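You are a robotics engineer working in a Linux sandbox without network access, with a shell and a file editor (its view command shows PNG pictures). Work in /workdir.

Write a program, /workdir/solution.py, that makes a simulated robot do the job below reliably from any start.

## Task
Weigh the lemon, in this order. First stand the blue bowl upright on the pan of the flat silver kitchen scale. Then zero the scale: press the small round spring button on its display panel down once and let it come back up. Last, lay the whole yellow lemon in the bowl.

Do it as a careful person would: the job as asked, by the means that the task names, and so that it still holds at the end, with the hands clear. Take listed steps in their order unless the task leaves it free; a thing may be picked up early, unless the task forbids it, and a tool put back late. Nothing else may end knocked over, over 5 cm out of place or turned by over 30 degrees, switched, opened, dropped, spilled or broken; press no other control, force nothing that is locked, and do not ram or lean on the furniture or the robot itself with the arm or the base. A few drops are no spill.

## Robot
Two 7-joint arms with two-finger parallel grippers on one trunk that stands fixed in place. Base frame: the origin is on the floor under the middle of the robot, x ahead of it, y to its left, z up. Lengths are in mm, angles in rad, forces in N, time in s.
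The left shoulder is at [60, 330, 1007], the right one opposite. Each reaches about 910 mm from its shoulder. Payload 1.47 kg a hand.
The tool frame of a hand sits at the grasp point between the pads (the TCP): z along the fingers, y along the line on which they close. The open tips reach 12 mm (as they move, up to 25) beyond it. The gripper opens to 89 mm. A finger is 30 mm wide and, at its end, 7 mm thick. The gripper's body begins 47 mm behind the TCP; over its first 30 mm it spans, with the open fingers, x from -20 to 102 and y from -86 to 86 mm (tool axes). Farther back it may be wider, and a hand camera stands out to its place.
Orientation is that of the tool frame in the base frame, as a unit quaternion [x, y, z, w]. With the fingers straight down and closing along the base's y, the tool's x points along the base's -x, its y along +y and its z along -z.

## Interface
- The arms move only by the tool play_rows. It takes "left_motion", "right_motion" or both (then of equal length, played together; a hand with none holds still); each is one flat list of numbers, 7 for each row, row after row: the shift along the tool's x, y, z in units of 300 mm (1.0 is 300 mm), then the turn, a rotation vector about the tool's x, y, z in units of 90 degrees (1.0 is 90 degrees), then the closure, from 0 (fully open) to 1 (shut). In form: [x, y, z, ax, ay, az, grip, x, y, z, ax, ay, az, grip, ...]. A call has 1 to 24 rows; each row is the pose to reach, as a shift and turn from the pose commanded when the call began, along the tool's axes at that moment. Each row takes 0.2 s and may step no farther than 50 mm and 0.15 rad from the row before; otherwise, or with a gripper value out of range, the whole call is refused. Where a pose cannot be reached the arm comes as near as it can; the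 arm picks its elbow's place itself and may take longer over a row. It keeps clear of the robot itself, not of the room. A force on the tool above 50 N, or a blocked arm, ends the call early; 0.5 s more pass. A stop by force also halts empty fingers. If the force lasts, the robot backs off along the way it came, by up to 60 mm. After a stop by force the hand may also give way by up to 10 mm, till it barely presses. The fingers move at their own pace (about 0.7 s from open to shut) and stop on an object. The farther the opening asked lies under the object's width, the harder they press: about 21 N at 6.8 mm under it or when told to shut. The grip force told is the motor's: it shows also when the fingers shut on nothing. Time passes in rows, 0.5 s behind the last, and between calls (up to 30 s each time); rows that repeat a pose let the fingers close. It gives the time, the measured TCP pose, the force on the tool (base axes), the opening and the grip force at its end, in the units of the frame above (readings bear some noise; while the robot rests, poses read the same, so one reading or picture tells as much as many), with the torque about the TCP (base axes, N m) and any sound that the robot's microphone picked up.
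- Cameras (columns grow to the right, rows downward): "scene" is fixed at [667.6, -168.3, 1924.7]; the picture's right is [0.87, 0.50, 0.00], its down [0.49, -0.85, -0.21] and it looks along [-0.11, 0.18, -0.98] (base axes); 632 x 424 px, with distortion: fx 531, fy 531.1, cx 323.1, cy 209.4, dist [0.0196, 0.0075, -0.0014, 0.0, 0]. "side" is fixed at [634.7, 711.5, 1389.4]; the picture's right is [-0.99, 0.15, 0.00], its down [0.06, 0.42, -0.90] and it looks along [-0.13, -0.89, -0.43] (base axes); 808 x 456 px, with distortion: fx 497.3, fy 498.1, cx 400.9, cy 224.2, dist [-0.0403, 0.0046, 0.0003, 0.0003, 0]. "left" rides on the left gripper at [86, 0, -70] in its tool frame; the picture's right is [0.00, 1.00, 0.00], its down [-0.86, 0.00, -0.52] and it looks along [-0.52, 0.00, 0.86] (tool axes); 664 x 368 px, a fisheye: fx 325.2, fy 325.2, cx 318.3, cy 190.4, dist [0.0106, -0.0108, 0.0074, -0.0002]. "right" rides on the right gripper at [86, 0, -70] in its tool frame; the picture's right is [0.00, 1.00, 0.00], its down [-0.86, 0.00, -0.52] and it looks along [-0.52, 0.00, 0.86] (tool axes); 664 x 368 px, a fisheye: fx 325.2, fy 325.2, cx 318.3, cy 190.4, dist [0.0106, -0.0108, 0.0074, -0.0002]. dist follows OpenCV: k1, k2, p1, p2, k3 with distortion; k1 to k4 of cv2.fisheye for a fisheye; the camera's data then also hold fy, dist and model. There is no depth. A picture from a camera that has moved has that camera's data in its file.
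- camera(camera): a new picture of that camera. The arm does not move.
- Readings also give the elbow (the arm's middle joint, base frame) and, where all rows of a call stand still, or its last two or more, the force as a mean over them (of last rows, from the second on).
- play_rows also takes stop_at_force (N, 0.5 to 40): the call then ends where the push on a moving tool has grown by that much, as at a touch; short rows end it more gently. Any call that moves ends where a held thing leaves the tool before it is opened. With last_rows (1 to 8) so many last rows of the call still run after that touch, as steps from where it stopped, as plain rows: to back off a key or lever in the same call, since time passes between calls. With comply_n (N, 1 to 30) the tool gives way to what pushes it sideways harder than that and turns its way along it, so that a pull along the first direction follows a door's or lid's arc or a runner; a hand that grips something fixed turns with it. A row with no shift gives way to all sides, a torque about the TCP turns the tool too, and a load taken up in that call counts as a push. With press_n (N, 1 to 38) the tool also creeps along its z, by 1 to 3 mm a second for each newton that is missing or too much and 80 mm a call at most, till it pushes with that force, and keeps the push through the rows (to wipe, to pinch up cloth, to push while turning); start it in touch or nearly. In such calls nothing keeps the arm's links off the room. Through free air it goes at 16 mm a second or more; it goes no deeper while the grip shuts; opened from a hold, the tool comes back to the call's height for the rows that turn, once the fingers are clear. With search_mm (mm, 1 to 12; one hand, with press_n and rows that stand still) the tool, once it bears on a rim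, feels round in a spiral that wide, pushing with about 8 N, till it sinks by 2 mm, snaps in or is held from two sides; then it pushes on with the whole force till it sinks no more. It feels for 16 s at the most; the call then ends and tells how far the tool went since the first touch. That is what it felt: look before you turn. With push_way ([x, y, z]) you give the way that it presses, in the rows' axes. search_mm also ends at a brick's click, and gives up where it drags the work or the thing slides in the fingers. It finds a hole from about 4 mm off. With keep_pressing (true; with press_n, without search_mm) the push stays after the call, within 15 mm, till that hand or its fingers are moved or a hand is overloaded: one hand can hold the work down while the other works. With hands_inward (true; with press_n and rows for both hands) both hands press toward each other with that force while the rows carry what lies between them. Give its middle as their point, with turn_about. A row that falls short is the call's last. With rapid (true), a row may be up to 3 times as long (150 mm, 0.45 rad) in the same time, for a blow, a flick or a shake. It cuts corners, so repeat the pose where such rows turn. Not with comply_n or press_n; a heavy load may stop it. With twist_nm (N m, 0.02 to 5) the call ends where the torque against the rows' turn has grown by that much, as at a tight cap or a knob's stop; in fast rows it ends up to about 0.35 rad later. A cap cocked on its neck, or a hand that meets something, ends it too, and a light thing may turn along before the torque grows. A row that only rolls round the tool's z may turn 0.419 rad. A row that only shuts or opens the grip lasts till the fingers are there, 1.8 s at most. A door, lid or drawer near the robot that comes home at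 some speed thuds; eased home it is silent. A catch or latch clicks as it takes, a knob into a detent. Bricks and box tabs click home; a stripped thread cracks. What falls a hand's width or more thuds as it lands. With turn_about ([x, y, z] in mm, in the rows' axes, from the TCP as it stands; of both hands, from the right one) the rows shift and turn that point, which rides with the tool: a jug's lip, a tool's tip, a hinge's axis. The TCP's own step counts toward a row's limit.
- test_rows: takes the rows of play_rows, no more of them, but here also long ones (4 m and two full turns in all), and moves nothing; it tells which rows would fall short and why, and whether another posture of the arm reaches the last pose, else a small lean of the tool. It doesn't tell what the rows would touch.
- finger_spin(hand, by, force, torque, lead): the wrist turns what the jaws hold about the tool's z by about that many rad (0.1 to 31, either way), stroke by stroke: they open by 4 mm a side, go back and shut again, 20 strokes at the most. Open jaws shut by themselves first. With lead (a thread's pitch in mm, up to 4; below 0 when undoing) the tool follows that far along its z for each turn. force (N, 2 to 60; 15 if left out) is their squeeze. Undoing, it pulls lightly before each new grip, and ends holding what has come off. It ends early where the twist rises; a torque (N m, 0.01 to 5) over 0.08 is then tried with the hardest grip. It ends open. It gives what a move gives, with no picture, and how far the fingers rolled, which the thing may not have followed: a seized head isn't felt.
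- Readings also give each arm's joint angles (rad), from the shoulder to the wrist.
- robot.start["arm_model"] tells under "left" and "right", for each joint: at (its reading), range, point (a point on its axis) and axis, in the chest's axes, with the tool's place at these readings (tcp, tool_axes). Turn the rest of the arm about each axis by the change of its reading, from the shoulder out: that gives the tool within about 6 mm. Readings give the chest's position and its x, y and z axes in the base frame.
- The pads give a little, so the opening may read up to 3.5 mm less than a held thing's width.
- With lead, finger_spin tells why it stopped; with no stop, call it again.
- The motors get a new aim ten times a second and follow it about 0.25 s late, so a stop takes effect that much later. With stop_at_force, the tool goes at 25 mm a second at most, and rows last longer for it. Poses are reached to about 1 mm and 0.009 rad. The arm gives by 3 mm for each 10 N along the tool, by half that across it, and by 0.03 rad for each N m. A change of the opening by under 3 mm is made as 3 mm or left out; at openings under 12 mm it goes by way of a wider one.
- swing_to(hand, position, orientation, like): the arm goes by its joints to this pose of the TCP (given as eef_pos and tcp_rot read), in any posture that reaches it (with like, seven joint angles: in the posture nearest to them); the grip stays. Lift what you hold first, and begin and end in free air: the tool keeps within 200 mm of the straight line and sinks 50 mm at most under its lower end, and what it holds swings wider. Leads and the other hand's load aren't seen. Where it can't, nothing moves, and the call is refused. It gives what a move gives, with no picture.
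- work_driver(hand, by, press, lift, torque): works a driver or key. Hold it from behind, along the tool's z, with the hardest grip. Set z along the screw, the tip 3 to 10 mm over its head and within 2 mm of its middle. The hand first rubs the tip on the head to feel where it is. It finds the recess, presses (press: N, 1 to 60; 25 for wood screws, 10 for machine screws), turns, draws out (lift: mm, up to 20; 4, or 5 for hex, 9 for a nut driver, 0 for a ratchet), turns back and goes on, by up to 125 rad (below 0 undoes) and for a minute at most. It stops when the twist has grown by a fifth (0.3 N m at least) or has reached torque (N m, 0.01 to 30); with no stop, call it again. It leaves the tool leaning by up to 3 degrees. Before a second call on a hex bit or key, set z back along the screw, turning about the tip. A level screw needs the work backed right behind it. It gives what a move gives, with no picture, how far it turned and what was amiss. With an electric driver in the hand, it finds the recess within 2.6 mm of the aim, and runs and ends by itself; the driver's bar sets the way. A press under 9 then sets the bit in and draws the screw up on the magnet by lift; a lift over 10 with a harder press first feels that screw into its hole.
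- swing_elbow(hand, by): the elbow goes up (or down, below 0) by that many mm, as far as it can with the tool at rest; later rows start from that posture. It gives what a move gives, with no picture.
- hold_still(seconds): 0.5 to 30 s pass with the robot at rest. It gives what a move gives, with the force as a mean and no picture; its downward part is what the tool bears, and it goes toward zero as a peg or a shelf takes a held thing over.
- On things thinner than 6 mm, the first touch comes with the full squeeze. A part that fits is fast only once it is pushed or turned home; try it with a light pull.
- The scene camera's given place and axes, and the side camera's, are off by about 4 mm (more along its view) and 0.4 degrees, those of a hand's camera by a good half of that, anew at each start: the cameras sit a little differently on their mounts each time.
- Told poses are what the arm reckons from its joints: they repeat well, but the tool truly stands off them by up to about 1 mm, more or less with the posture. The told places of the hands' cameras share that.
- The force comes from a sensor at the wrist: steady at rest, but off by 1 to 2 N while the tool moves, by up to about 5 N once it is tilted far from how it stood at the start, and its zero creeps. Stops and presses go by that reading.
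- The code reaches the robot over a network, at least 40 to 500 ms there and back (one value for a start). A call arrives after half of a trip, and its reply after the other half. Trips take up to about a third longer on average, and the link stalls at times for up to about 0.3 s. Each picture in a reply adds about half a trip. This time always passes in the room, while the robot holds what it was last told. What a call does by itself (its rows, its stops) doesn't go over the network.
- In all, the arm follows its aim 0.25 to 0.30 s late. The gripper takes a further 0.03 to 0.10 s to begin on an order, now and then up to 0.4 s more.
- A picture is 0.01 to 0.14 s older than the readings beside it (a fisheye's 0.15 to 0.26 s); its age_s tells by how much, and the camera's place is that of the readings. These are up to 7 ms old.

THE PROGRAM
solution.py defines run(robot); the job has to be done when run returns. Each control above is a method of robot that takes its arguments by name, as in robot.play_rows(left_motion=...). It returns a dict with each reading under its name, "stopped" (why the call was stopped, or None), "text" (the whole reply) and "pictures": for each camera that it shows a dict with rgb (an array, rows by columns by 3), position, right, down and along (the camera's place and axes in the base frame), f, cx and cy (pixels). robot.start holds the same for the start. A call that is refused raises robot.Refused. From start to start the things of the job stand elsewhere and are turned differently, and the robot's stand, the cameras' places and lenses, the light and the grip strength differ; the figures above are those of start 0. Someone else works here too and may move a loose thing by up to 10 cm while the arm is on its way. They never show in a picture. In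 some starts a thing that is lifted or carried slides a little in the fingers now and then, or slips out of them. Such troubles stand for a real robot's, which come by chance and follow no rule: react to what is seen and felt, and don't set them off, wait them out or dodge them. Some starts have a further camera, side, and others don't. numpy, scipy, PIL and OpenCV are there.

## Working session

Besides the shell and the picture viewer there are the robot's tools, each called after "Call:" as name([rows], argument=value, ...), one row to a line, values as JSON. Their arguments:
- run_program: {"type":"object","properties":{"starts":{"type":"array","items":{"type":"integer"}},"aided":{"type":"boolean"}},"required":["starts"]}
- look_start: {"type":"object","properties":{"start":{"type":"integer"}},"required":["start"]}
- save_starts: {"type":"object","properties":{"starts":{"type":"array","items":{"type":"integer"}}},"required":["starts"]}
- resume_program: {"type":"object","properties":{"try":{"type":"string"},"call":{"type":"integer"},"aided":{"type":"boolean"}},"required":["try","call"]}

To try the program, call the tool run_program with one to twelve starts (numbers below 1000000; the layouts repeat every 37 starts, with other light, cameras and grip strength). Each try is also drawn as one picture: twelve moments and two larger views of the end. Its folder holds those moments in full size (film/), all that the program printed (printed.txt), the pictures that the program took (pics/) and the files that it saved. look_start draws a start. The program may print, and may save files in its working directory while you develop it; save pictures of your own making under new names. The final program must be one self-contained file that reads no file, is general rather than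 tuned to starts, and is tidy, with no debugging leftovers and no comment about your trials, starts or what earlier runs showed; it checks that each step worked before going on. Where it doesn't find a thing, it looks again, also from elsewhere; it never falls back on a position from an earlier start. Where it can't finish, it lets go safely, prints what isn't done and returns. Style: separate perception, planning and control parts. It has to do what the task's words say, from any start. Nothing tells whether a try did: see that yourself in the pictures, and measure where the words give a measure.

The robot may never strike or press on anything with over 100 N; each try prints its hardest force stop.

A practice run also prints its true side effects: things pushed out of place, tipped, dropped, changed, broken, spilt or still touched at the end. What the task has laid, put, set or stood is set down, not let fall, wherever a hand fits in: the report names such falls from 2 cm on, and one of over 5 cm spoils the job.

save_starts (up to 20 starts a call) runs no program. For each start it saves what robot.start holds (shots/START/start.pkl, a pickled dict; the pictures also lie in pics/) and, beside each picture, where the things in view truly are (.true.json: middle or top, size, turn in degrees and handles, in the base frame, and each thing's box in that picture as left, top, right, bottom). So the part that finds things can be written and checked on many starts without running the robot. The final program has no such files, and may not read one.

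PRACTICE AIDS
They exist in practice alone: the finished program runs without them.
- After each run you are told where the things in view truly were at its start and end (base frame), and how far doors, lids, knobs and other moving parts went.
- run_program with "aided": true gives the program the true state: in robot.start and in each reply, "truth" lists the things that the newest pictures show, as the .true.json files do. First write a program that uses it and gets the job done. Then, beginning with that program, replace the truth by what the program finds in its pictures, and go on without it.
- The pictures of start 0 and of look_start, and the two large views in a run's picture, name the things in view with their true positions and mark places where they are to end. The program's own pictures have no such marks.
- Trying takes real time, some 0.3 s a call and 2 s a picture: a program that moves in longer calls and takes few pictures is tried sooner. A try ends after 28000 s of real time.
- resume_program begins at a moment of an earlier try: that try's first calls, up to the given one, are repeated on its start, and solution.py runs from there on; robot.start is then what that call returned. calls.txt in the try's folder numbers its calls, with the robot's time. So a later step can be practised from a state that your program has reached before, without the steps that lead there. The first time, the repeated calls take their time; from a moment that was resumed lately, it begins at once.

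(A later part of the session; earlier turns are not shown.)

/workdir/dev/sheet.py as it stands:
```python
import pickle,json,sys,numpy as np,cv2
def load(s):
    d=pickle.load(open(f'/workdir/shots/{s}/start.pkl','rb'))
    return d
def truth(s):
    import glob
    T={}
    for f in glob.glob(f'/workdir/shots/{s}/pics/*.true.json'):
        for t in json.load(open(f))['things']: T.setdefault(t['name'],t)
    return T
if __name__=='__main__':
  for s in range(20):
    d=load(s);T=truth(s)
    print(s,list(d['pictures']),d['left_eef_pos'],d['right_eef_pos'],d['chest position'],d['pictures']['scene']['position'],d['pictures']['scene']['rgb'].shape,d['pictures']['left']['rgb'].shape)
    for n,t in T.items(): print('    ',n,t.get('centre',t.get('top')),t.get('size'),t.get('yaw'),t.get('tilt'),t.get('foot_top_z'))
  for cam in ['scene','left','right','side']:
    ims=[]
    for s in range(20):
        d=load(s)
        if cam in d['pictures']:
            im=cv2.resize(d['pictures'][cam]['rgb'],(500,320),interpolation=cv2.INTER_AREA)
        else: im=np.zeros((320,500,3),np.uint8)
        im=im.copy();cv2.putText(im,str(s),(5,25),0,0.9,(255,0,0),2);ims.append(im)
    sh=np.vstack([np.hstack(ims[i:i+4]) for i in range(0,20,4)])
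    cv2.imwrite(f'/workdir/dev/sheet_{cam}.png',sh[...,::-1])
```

View /workdir/dev/sheet_scene.png

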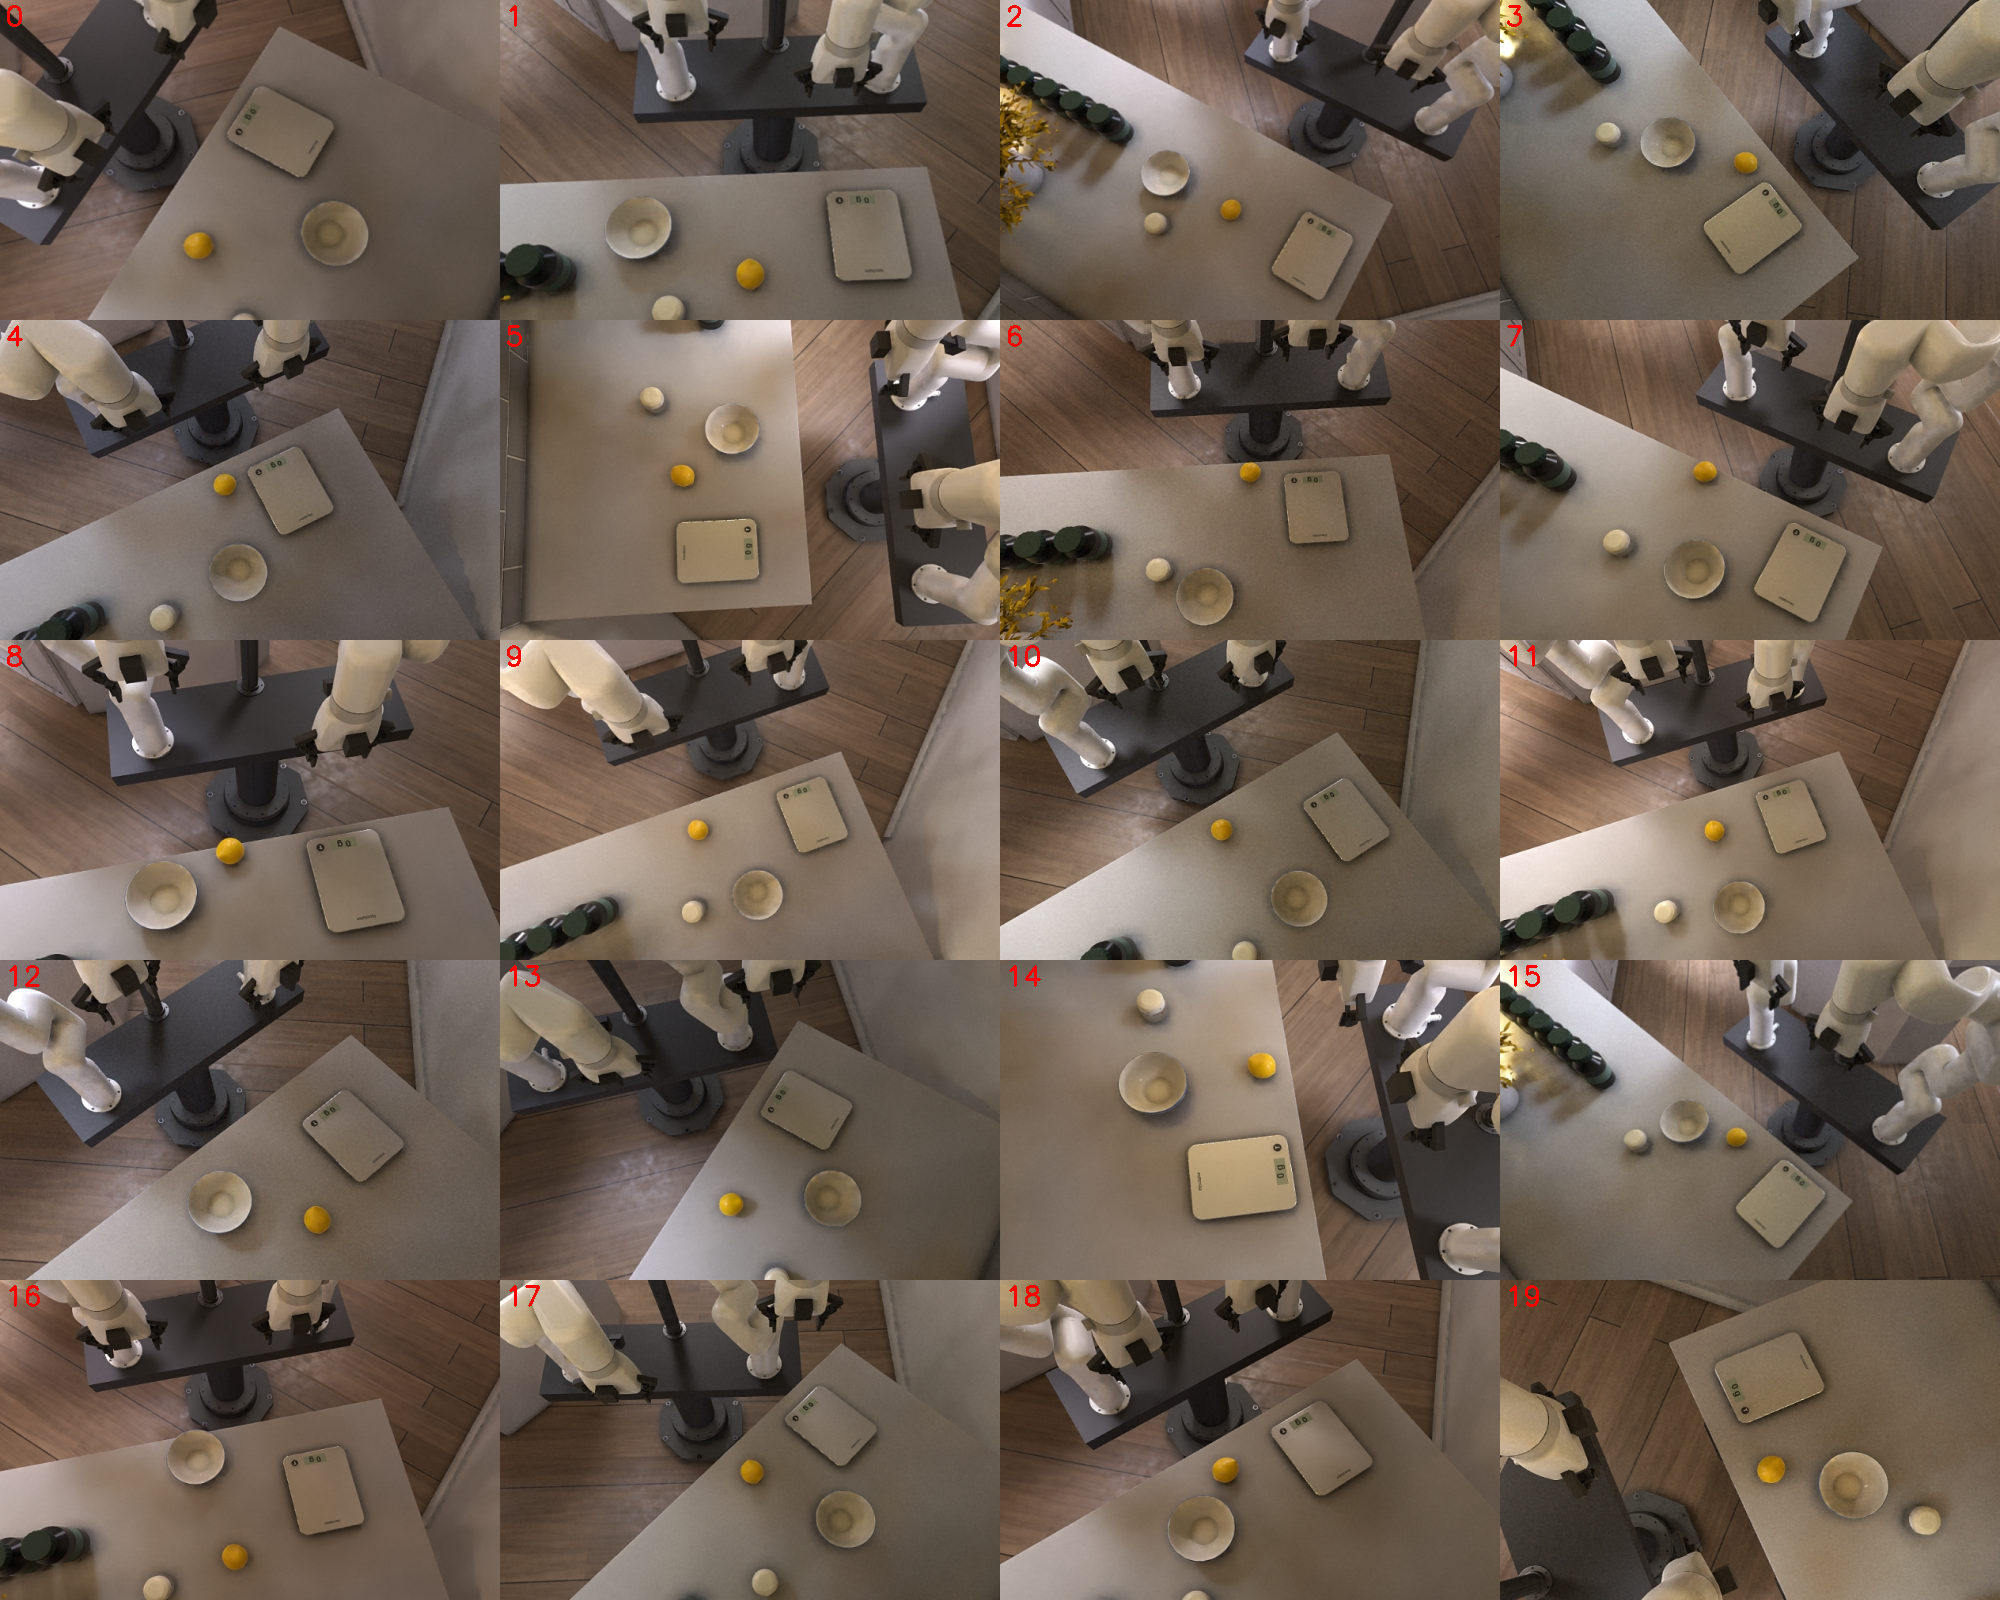

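View /workdir/dev/sheet_right.png

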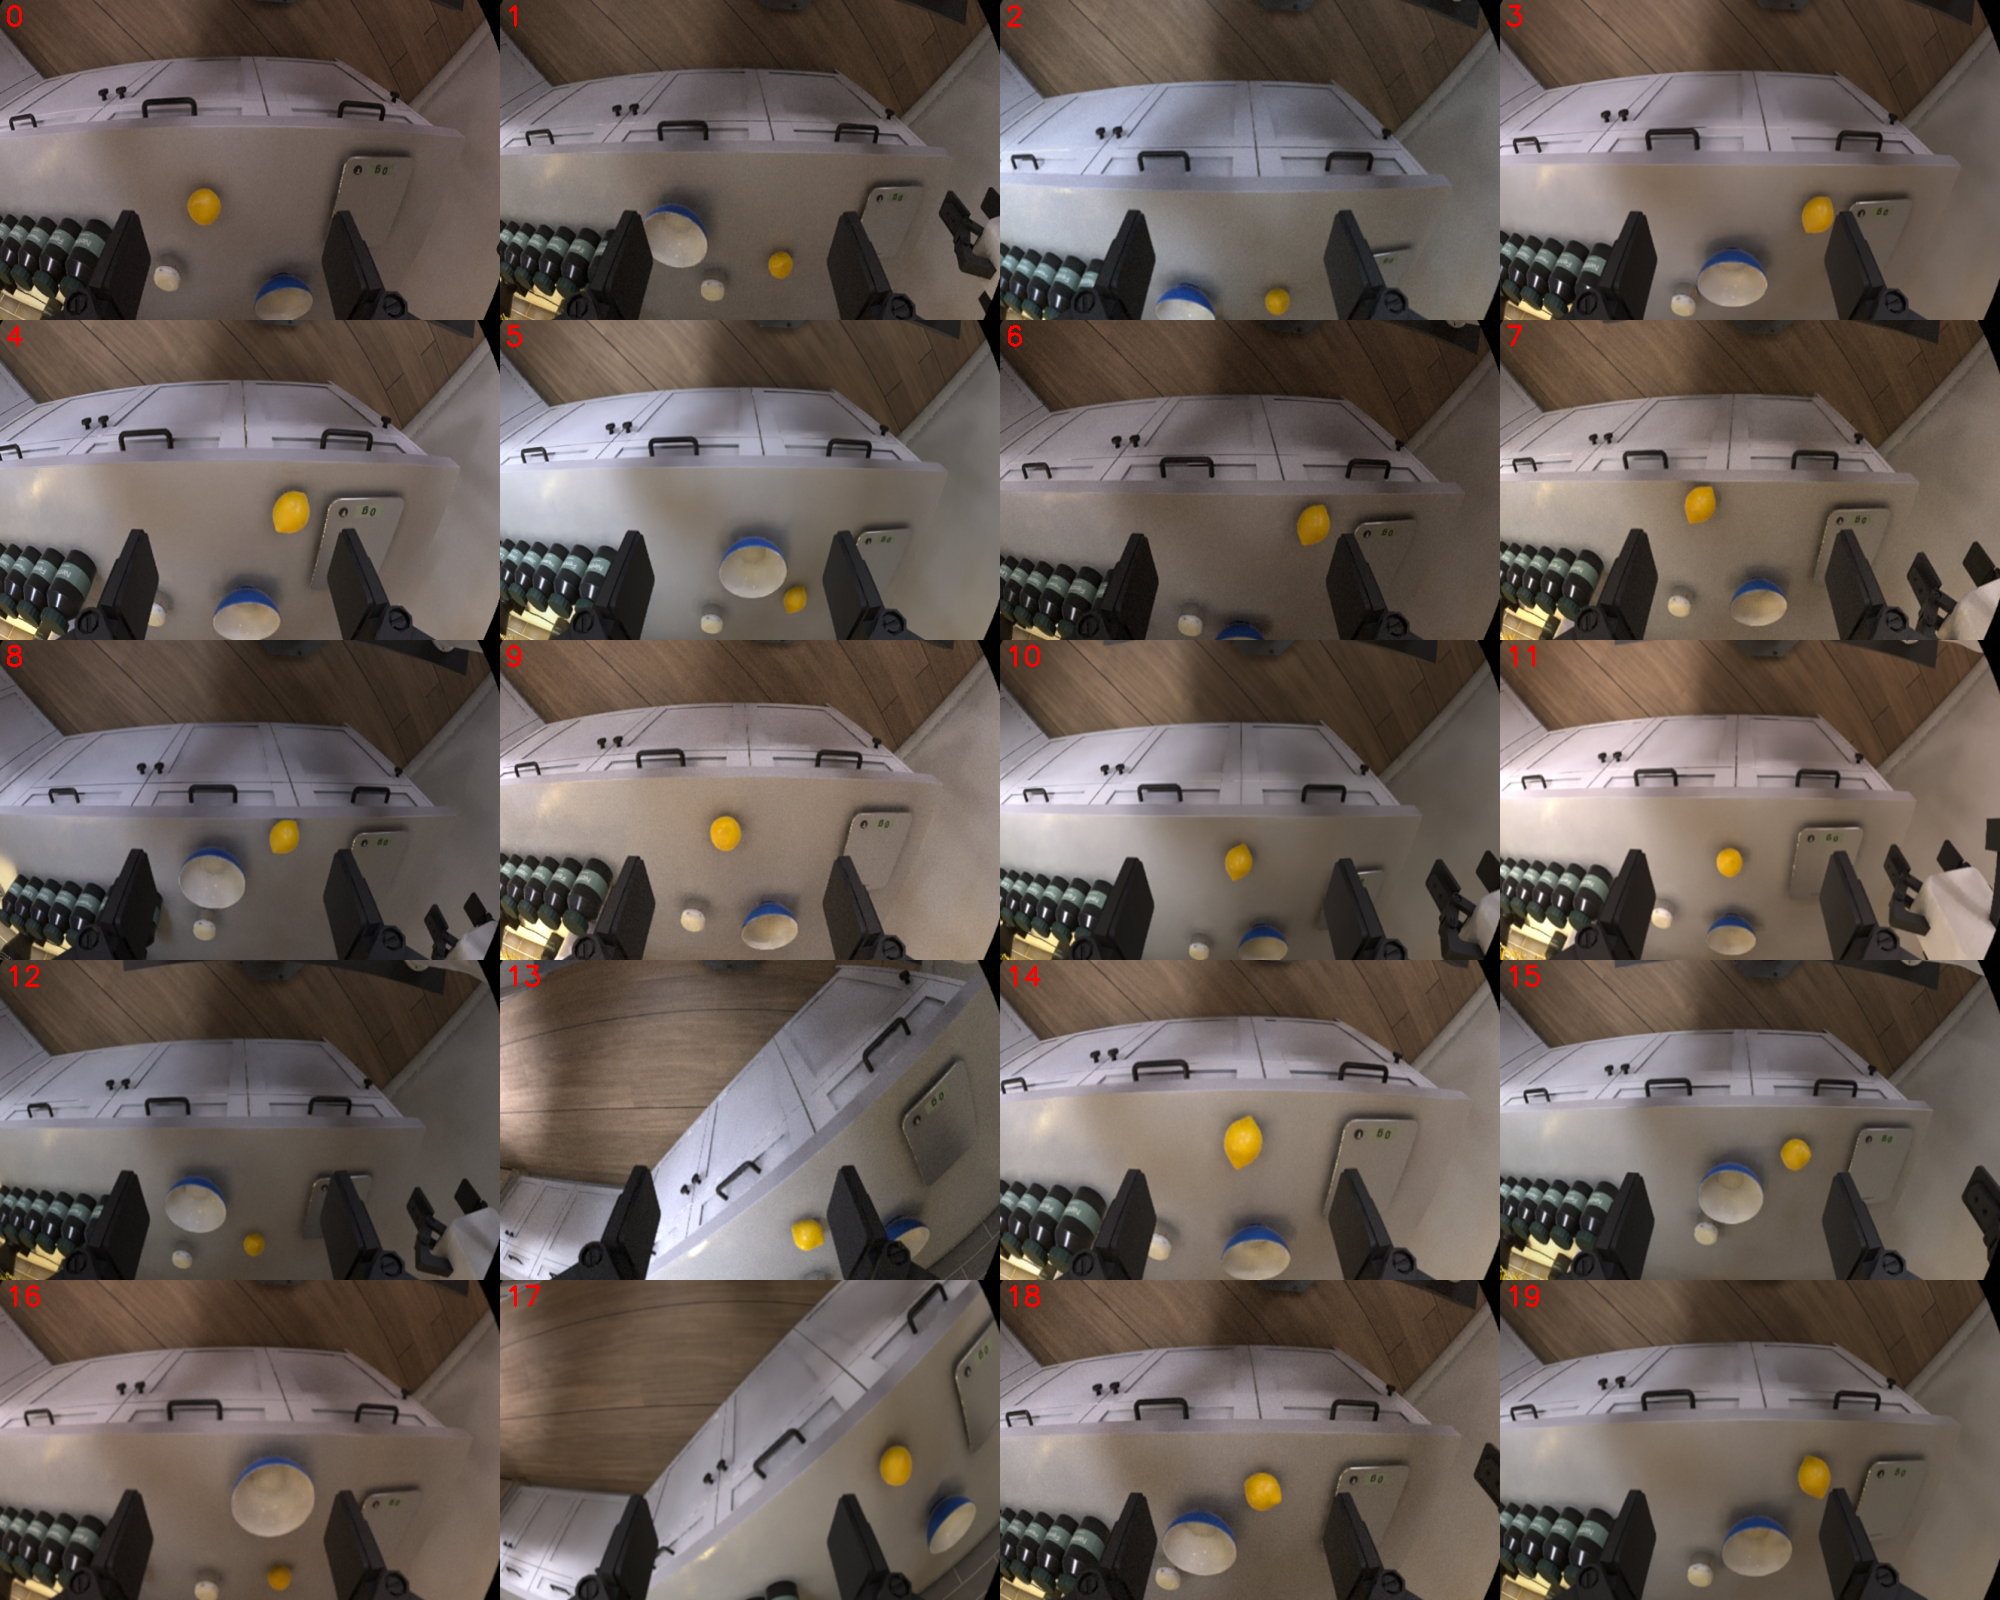

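View /workdir/dev/sheet_side.png

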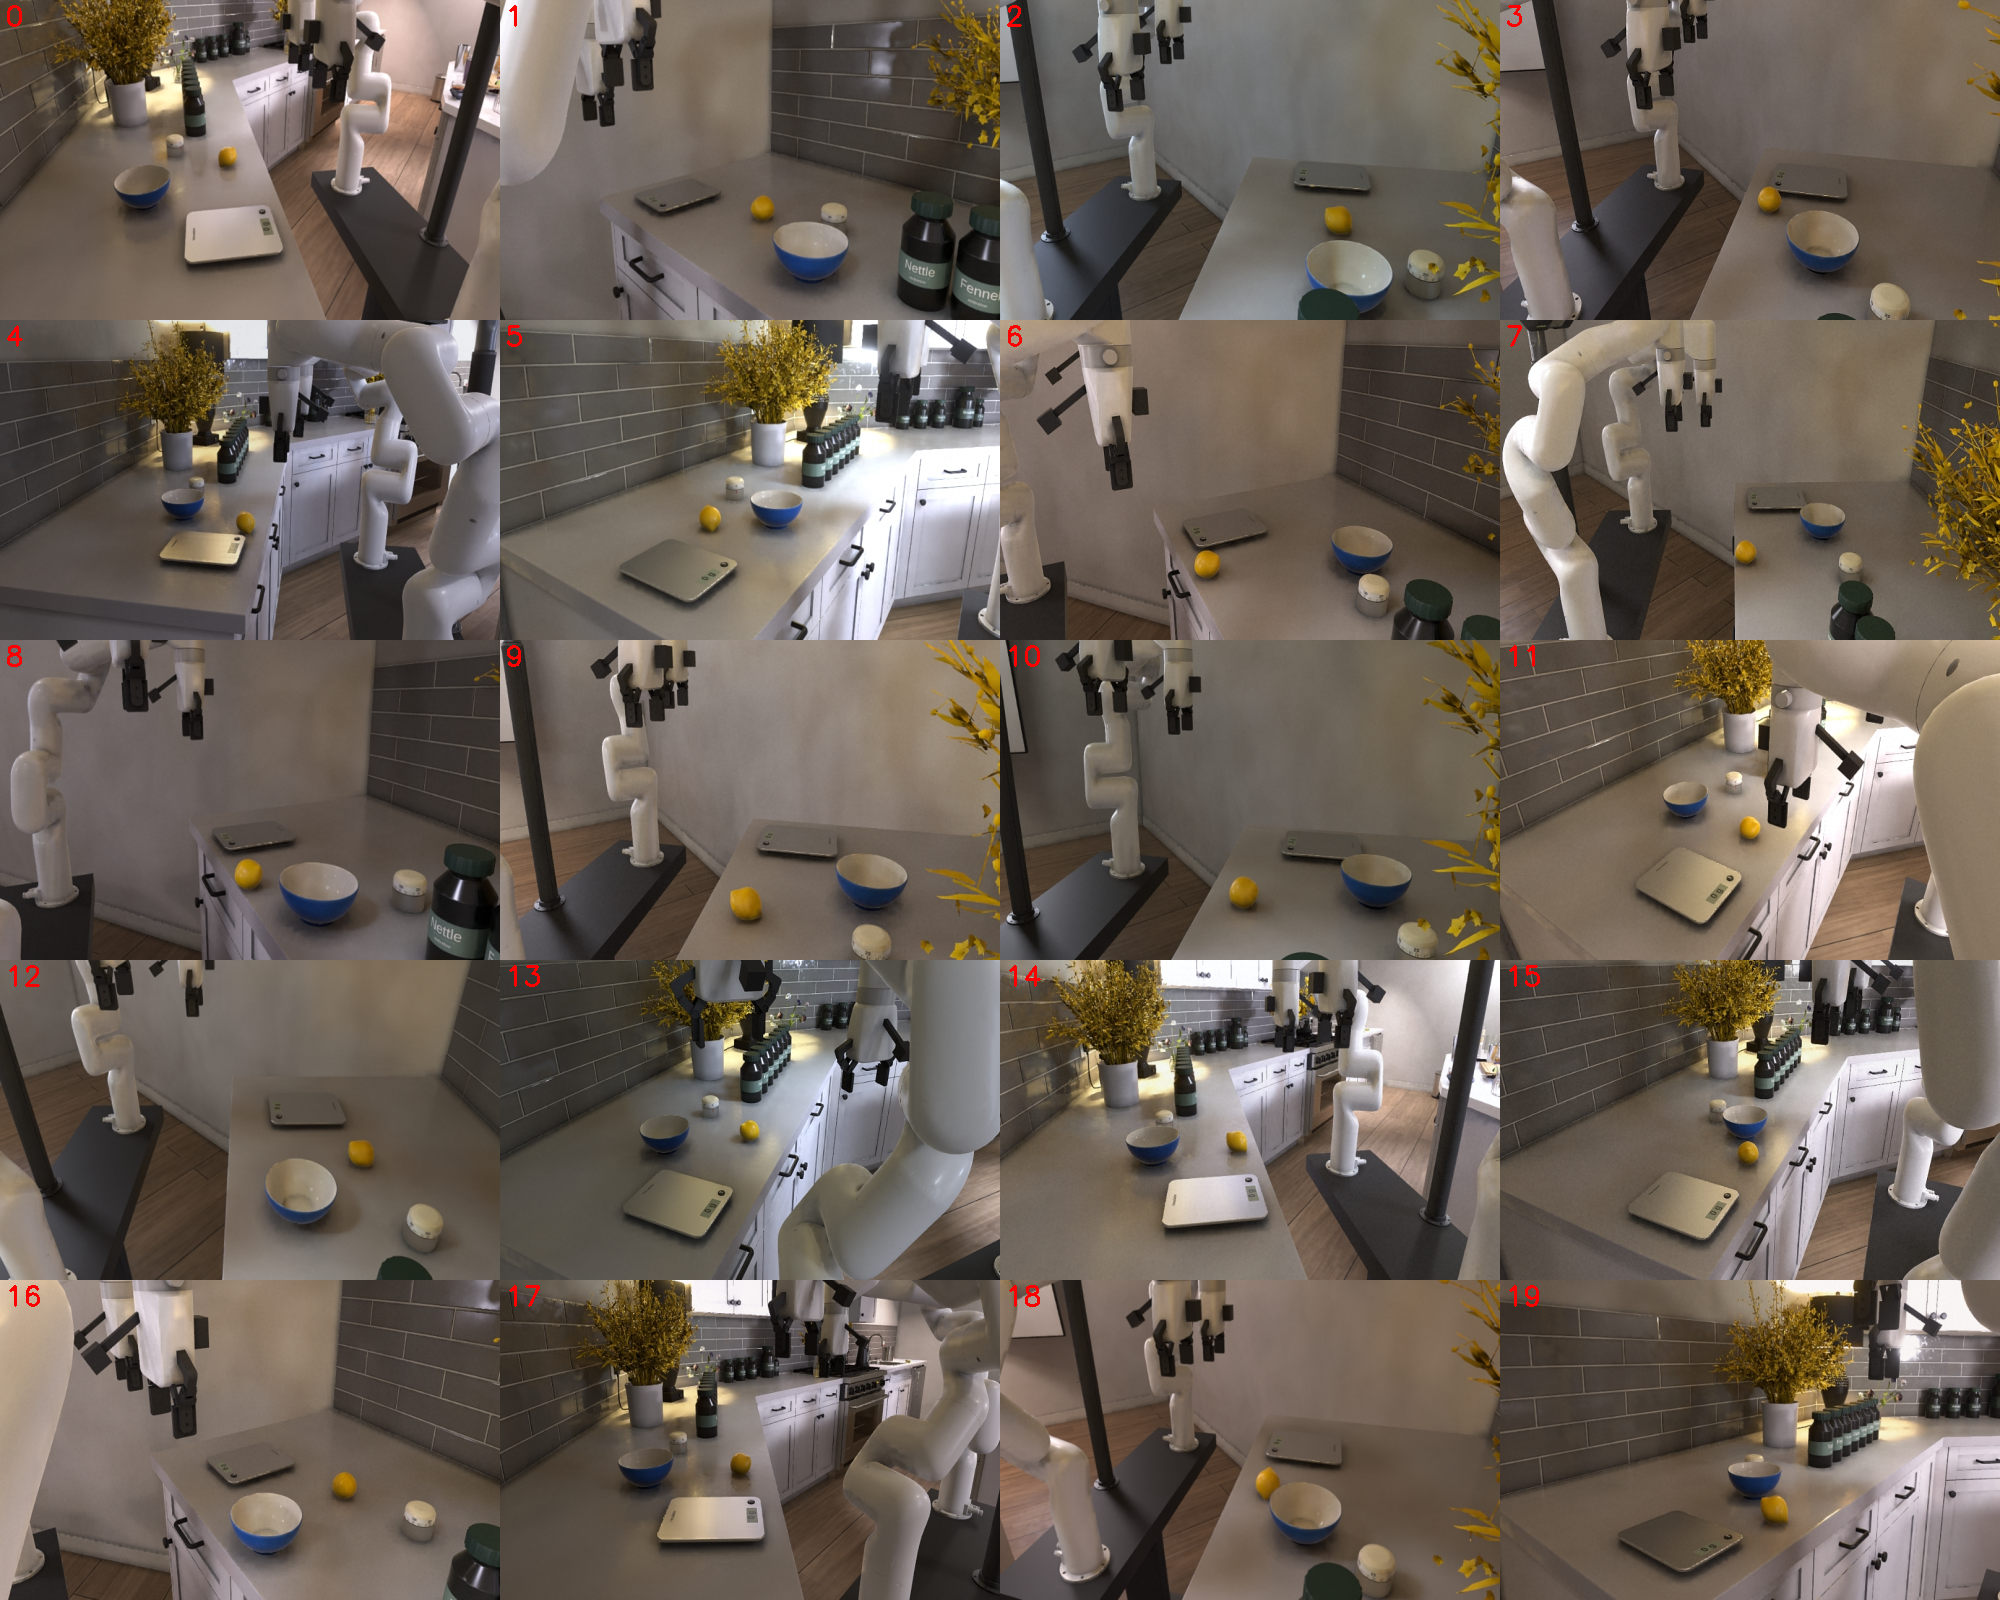

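```bash
cd /workdir; cat > dev/zoom.py <<'E'
import sys; sys.path.insert(0,'dev')
from sheet import *
def crop(s,cam,name,pad=12,H=420):
    d=load(s); T=json.load(open(f'shots/{s}/pics/000_{cam}.true.json'))['things']
    b=[t for t in T if t['name']==name][0]['box']
    im=d['pictures'][cam]['rgb'][max(0,b[1]-pad):b[3]+pad,max(0,b[0]-pad):b[2]+pad]
    return cv2.resize(im,(int(im.shape[1]*H/im.shape[0]),H),interpolation=cv2.INTER_CUBIC)
r1=np.hstack([crop(14,'scene','cereal bowl'),crop(8,'side','cereal bowl'),crop(16,'right','cereal bowl')])
r2=np.hstack([crop(0,'scene','kitchen scale'),crop(4,'left','kitchen scale'),crop(14,'right','lemon'),crop(8,'side','lemon')])
W=max(r1.shape[1],r2.shape[1])
p=lambda r:np.pad(r,((0,0),(0,W-r.shape[1]),(0,0)))
cv2.imwrite('dev/z.png',np.vstack([p(r1),p(r2)])[...,::-1])
for s in range(20):
    d=load(s); print(s,[round(d['pictures'][c]['f']) for c in d['pictures']],[d['pictures'][c]['model'] for c in d['pictures']],d['left_tcp_rot'],d['left_joint angles'],d['right_joint angles'])
E
python3 dev/zoom.py
```

```text
0 [531, 325, 325, 497] ['radial', 'fisheye', 'fisheye', 'radial'] [-0.001, 1.0, 0.0, 0.0] [0.775, -0.173, -0.141, 1.447, -0.024, 1.866, -2.513] [1.208, -0.403, -0.471, 1.613, -0.188, 1.887, -2.431]
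1 [569, 325, 325, 598] ['radial', 'fisheye', 'fisheye', 'radial'] [0.001, 1.0, 0.0, 0.0] [0.576, -0.147, 0.087, 1.602, 0.014, 1.686, -2.48] [1.302, -0.52, -0.489, 1.538, -0.267, 2.054, -2.4]
2 [431, 325, 325, 598] ['radial', 'fisheye', 'fisheye', 'radial'] [0.0, 1.0, 0.0, 0.0] [0.672, -0.26, 0.077, 1.491, 0.021, 1.909, -2.388] [1.19, -0.625, -0.44, 1.834, -0.265, 1.876, -2.398]
3 [455, 325, 325, 536] ['radial', 'fisheye', 'fisheye', 'radial'] [0.0, 1.0, 0.0, 0.0] [0.74, -0.197, 0.009, 1.269, 0.002, 2.07, -2.391] [1.204, -0.56, -0.452, 1.752, -0.248, 1.894, -2.407]
4 [444, 325, 325, 598] ['radial', 'fisheye', 'fisheye', 'radial'] [0.0, 1.0, 0.0, 0.001] [0.918, -0.239, -0.251, 1.607, -0.061, 1.765, -2.478] [1.203, -0.52, -0.461, 1.782, -0.23, 1.826, -2.405]
5 [465, 325, 325, 598] ['radial', 'fisheye', 'fisheye', 'radial'] [0.002, 1.0, 0.0, -0.001] [0.714, -0.216, 0.056, 1.421, 0.014, 1.939, -2.37] [1.33, -0.449, -0.529, 1.492, -0.246, 2.03, -2.407]
6 [443, 325, 325, 598] ['radial', 'fisheye', 'fisheye', 'radial'] [0.0, 1.0, 0.0, 0.0] [0.731, -0.131, 0.086, 1.328, 0.012, 1.943, -2.321] [1.194, -0.66, -0.426, 1.796, -0.276, 1.948, -2.396]
7 [473, 325, 325, 598] ['radial', 'fisheye', 'fisheye', 'radial'] [0.0, 1.0, 0.0, 0.0] [0.801, -0.192, -0.161, 1.491, -0.031, 1.84, -2.506] [0.728, -0.265, 0.009, 1.391, 0.002, 2.016, -2.405]
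8 [569, 325, 325, 582] ['radial', 'fisheye', 'fisheye', 'radial'] [0.0, 1.0, 0.0, 0.0] [0.302, 0.14, 0.333, 1.185, -0.047, 1.824, -2.52] [1.239, -0.592, -0.429, 1.541, -0.278, 2.133, -2.416]
9 [412, 325, 325, 598] ['radial', 'fisheye', 'fisheye', 'radial'] [0.0, 1.0, 0.0, 0.0] [0.792, -0.326, -0.052, 1.449, -0.017, 2.018, -2.407] [1.044, -0.274, -0.384, 1.4, -0.112, 1.995, -2.517]
10 [454, 325, 325, 598] ['radial', 'fisheye', 'fisheye', 'radial'] [0.0, 1.0, -0.001, 0.0] [1.086, -0.286, -0.394, 1.541, -0.112, 1.864, -2.47] [0.648, -0.225, 0.072, 1.312, 0.016, 2.056, -2.417]
11 [397, 325, 325, 512] ['radial', 'fisheye', 'fisheye', 'radial'] [0.0, 1.0, 0.0, 0.0] [0.754, -0.194, -0.105, 1.58, -0.021, 1.754, -2.494] [0.833, -0.251, -0.086, 1.269, -0.026, 2.122, -2.405]
12 [498, 325, 325, 555] ['radial', 'fisheye', 'fisheye', 'radial'] [0.0, 1.0, 0.0, 0.0] [0.686, -0.166, -0.045, 1.515, -0.007, 1.792, -2.501] [0.937, -0.389, -0.162, 1.401, -0.073, 2.122, -2.395]
13 [450, 325, 325, 526] ['radial', 'fisheye', 'fisheye', 'radial'] [-0.001, 1.0, 0.002, 0.0] [-1.157, -0.611, 0.356, 1.452, 0.258, 2.251, 2.447] [0.885, -0.012, 0.084, 1.457, 0.002, 1.696, -2.173]
14 [550, 325, 325, 502] ['radial', 'fisheye', 'fisheye', 'radial'] [0.0, 1.0, 0.001, -0.001] [0.724, -0.246, 0.051, 1.506, 0.012, 1.883, -2.363] [1.225, -0.412, -0.48, 1.712, -0.192, 1.794, -2.409]
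15 [416, 325, 325, 525] ['radial', 'fisheye', 'fisheye', 'radial'] [-0.001, 1.0, 0.0, -0.001] [0.742, -0.202, 0.012, 1.302, 0.003, 2.044, -2.384] [0.853, -0.305, -0.105, 1.34, -0.038, 2.103, -2.409]
16 [485, 325, 325, 598] ['radial', 'fisheye', 'fisheye', 'radial'] [0.003, 1.0, -0.001, 0.0] [0.981, -0.332, -0.316, 1.679, -0.103, 1.777, -2.487] [1.292, -0.485, -0.508, 1.658, -0.243, 1.906, -2.389]
17 [469, 325, 325, 514] ['radial', 'fisheye', 'fisheye', 'radial'] [-0.001, 1.0, -0.002, -0.002] [-1.129, -0.754, 0.326, 1.737, 0.26, 2.121, 2.391] [0.717, 0.045, 0.077, 1.389, -0.003, 1.707, -2.349]
18 [522, 325, 325, 535] ['radial', 'fisheye', 'fisheye', 'radial'] [0.0, 1.0, 0.0, 0.0] [0.695, -0.241, 0.122, 1.693, 0.03, 1.688, -2.325] [1.299, -0.651, -0.483, 1.806, -0.304, 1.913, -2.344]
19 [569, 325, 325, 598] ['radial', 'fisheye', 'fisheye', 'radial'] [-0.001, 1.0, 0.0, 0.0] [0.78, -0.253, -0.051, 1.279, -0.014, 2.115, -2.416] [1.045, -0.26, -0.363, 1.541, -0.094, 1.843, -2.475]
```

View /workdir/dev/z.png

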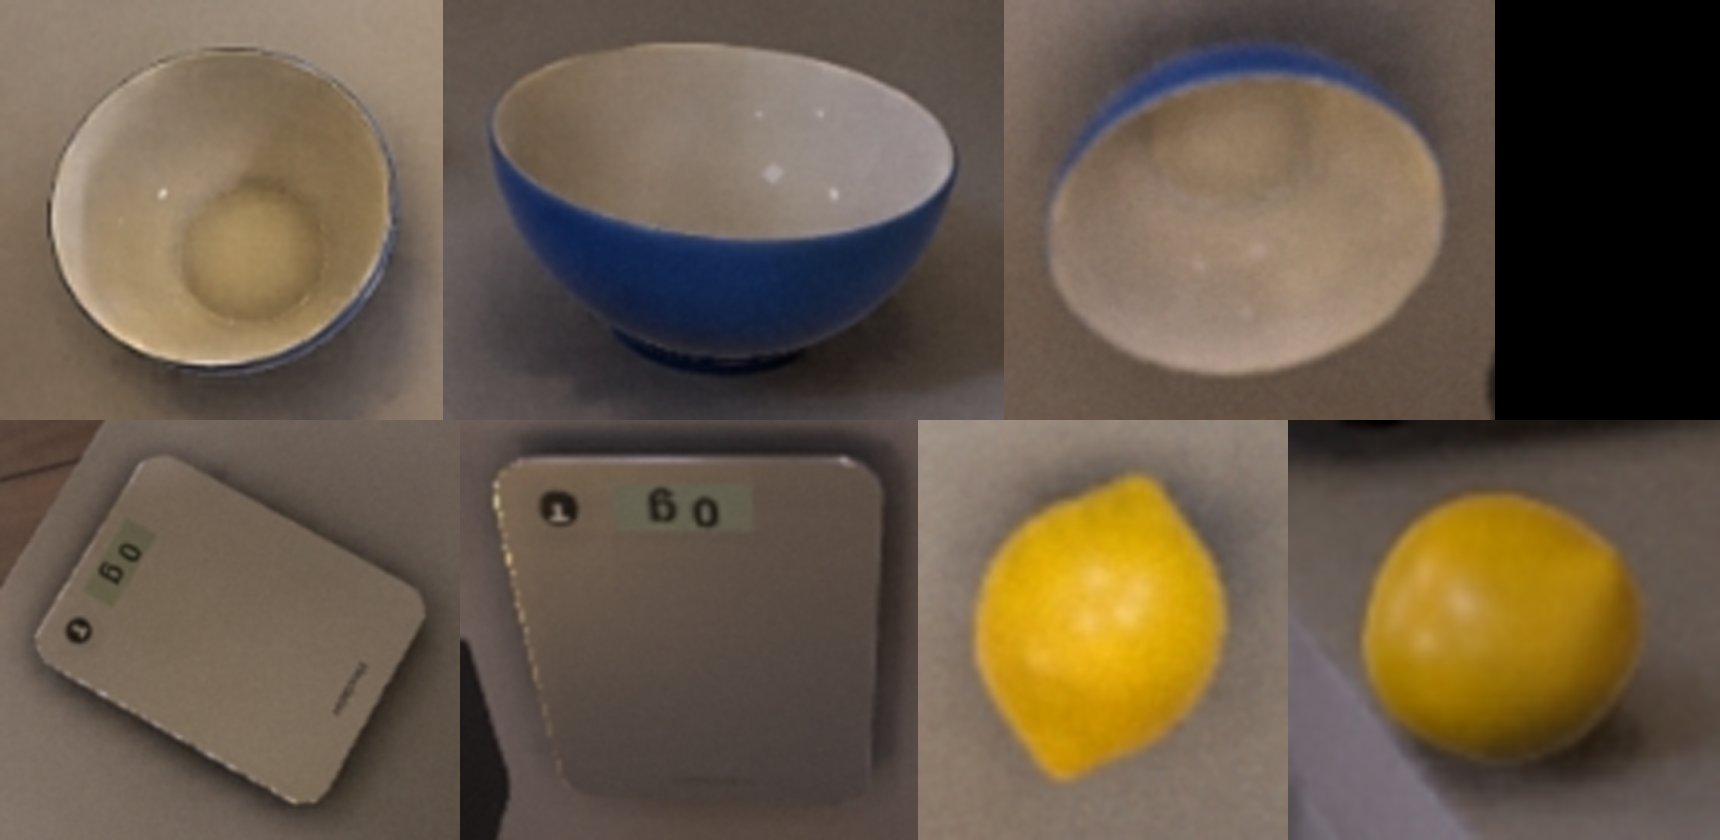

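```bash
cd /workdir; cat > dev/cam.py <<'E'
import numpy as np, cv2
class Camera:
    def __init__(s,p):
        s.rgb=p.get('rgb'); s.pos=np.array(p['position'],float)
        s.R=np.array([p['right'],p['down'],p['along']],float)
        s.K=np.array([[p['f'],0,p['cx']],[0,p.get('fy',p['f']),p['cy']],[0,0,1.]])
        s.d=np.array(p.get('dist',np.zeros(5)),float); s.fish=p.get('model')=='fisheye'
    def project(s,P):
        q=(np.asarray(P,float)-s.pos)@s.R.T
        x,y,z=q[...,0],q[...,1],q[...,2]
        if s.fish:
            r=np.hypot(x,y)+1e-9; t=np.arctan2(r,z); t2=t*t; k=s.d
            g=t*(1+t2*(k[0]+t2*(k[1]+t2*(k[2]+t2*k[3]))))/r
            u,v=x*g,y*g; bad=t>1.35
        else:
            zz=np.maximum(z,1e-6); x=x/zz;y=y/zz; r2=x*x+y*y; k1,k2,p1,p2,k3=s.d
            g=1+r2*(k1+r2*(k2+r2*k3))
            u=x*g+2*p1*x*y+p2*(r2+2*x*x); v=y*g+p1*(r2+2*y*y)+2*p2*x*y; bad=(z<=0)|(r2>2)
        uv=np.stack([u*s.K[0,0]+s.K[0,2],v*s.K[1,1]+s.K[1,2]],-1)
        uv[bad]=-1e4
        return uv
    def rays(s,uv):
        uv=np.asarray(uv,float).reshape(-1,1,2)
        n=(cv2.fisheye.undistortPoints if s.fish else cv2.undistortPoints)(uv,s.K,s.d).reshape(-1,2)
        d=np.c_[n,np.ones(len(n))]@s.R
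        return d/np.linalg.norm(d,axis=1,keepdims=True)
    def on_plane(s,uv,z):
        d=s.rays(uv); return s.pos+d*((z-s.pos[2])/d[:,2])[:,None]
    def ortho(s,z,x0,x1,y0,y1,res):
        X,Y=np.meshgrid(np.arange(x0,x1,res),np.arange(y0,y1,res),indexing='ij')
        uv=s.project(np.stack([X,Y,np.full_like(X,z,dtype=float)],-1)).astype(np.float32)
        return cv2.remap(s.rgb,uv[...,0],uv[...,1],cv2.INTER_CUBIC)
E
cat > dev/prof.py <<'E'
import sys; sys.path.insert(0,'dev')
from sheet import *; from cam import *
from scipy.optimize import least_squares
# bowl profile by silhouettes in side views (blue mask): carve
for s in [8,1,12,16,18,14,5]:
    d=load(s);T=truth(s);c=Camera(d['pictures']['side']);b=np.array(T['cereal bowl']['centre'])
    im=c.rgb.astype(float); blue=(im[...,2]-im[...,0])/(im.sum(2)+30)
    a=np.linspace(0,2*np.pi,180,endpoint=False)
    v=b[:2]-c.pos[:2]; v/=np.linalg.norm(v); t=np.array([-v[1],v[0]])
    out=[]
    m=(blue>0.06).astype(np.uint8)
    n,l,st,ce=cv2.connectedComponentsWithStats(m); k=1+np.argmax(st[1:,4]); m=(l==k).astype(np.uint8)
    rim=c.project(np.c_[b[0]+74*np.cos(a),b[1]+74*np.sin(a),np.full(180,983)])
    pts=np.argwhere(m)[:,::-1]
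    # shift by matching left/right extremes
    du=(pts[:,0].min()+pts[:,0].max())/2-(rim[:,0].min()+rim[:,0].max())/2
    col=int((rim[:,0].min()+rim[:,0].max())/2+du); dv=np.nonzero(m[:,col])[0].min()-rim[np.argsort(-rim[:,1])[0],1]
    rim+= [du,dv]
    hull=cv2.convexHull(np.r_[pts,rim].astype(np.float32))
    for z in range(983,918,-6):
        r=80
        while r>5:
            uv=c.project(np.c_[b[0]+r*np.cos(a),b[1]+r*np.sin(a),np.full(180,z)])+[du,dv]
            if min(cv2.pointPolygonTest(hull,(float(u),float(w)),True) for u,w in uv[::3])>-0.5: break
            r-=0.5
        out.append(r)
    print(s,round(du,1),round(dv,1),out)
ims=[]
for s in [2,6,13,19]:
    d=load(s);c=Camera(d['pictures']['scene']); o=c.ortho(915,-100,1400,-1000,1000,3.)
    for x in range(0,1400,200): cv2.line(o,(0,(x+100)//3),(1000,(x+100)//3),(0,255,0) if x else (255,0,0),1)
    for y in range(-1000,1000,200): cv2.line(o,((y+1000)//3,0),((y+1000)//3,1000),(0,255,0) if y else (255,0,0),1)
    ims.append(o[::-1,::-1])
cv2.imwrite('dev/z.png',np.vstack([np.hstack(ims[:2]),np.hstack(ims[2:])])[...,::-1])
E
python3 dev/prof.py
```

```text
8 -3.4 -4.7 [74.5, 73.0, 71.5, 70.0, 68.0, 65.0, 61.0, 57.0, 52.0, 46.5, 40.5]
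1 -6.3 -0.2 [74.5, 73.0, 71.5, 70.0, 68.0, 65.0, 61.5, 57.5, 52.5, 47.0, 42.0]
12 -4.7 -0.4 [74.5, 72.5, 70.5, 68.0, 66.0, 63.0, 59.5, 55.0, 50.0, 44.5, 38.5]
16 -3.2 -0.6 [74.5, 73.5, 72.0, 70.5, 68.5, 66.0, 62.5, 58.0, 52.5, 47.0, 42.0]
18 -1.9 -0.5 [74.5, 72.0, 69.5, 67.5, 65.0, 61.5, 58.0, 52.5, 46.0, 39.5, 33.0]
14 2.8 1.9 [74.5, 72.5, 70.0, 67.5, 65.0, 62.0, 59.0, 54.0, 47.5, 37.5, 25.5]
5 -0.4 1.3 [74.5, 73.0, 71.0, 69.0, 66.5, 63.5, 60.0, 55.0, 50.5, 45.5, 40.5]
```

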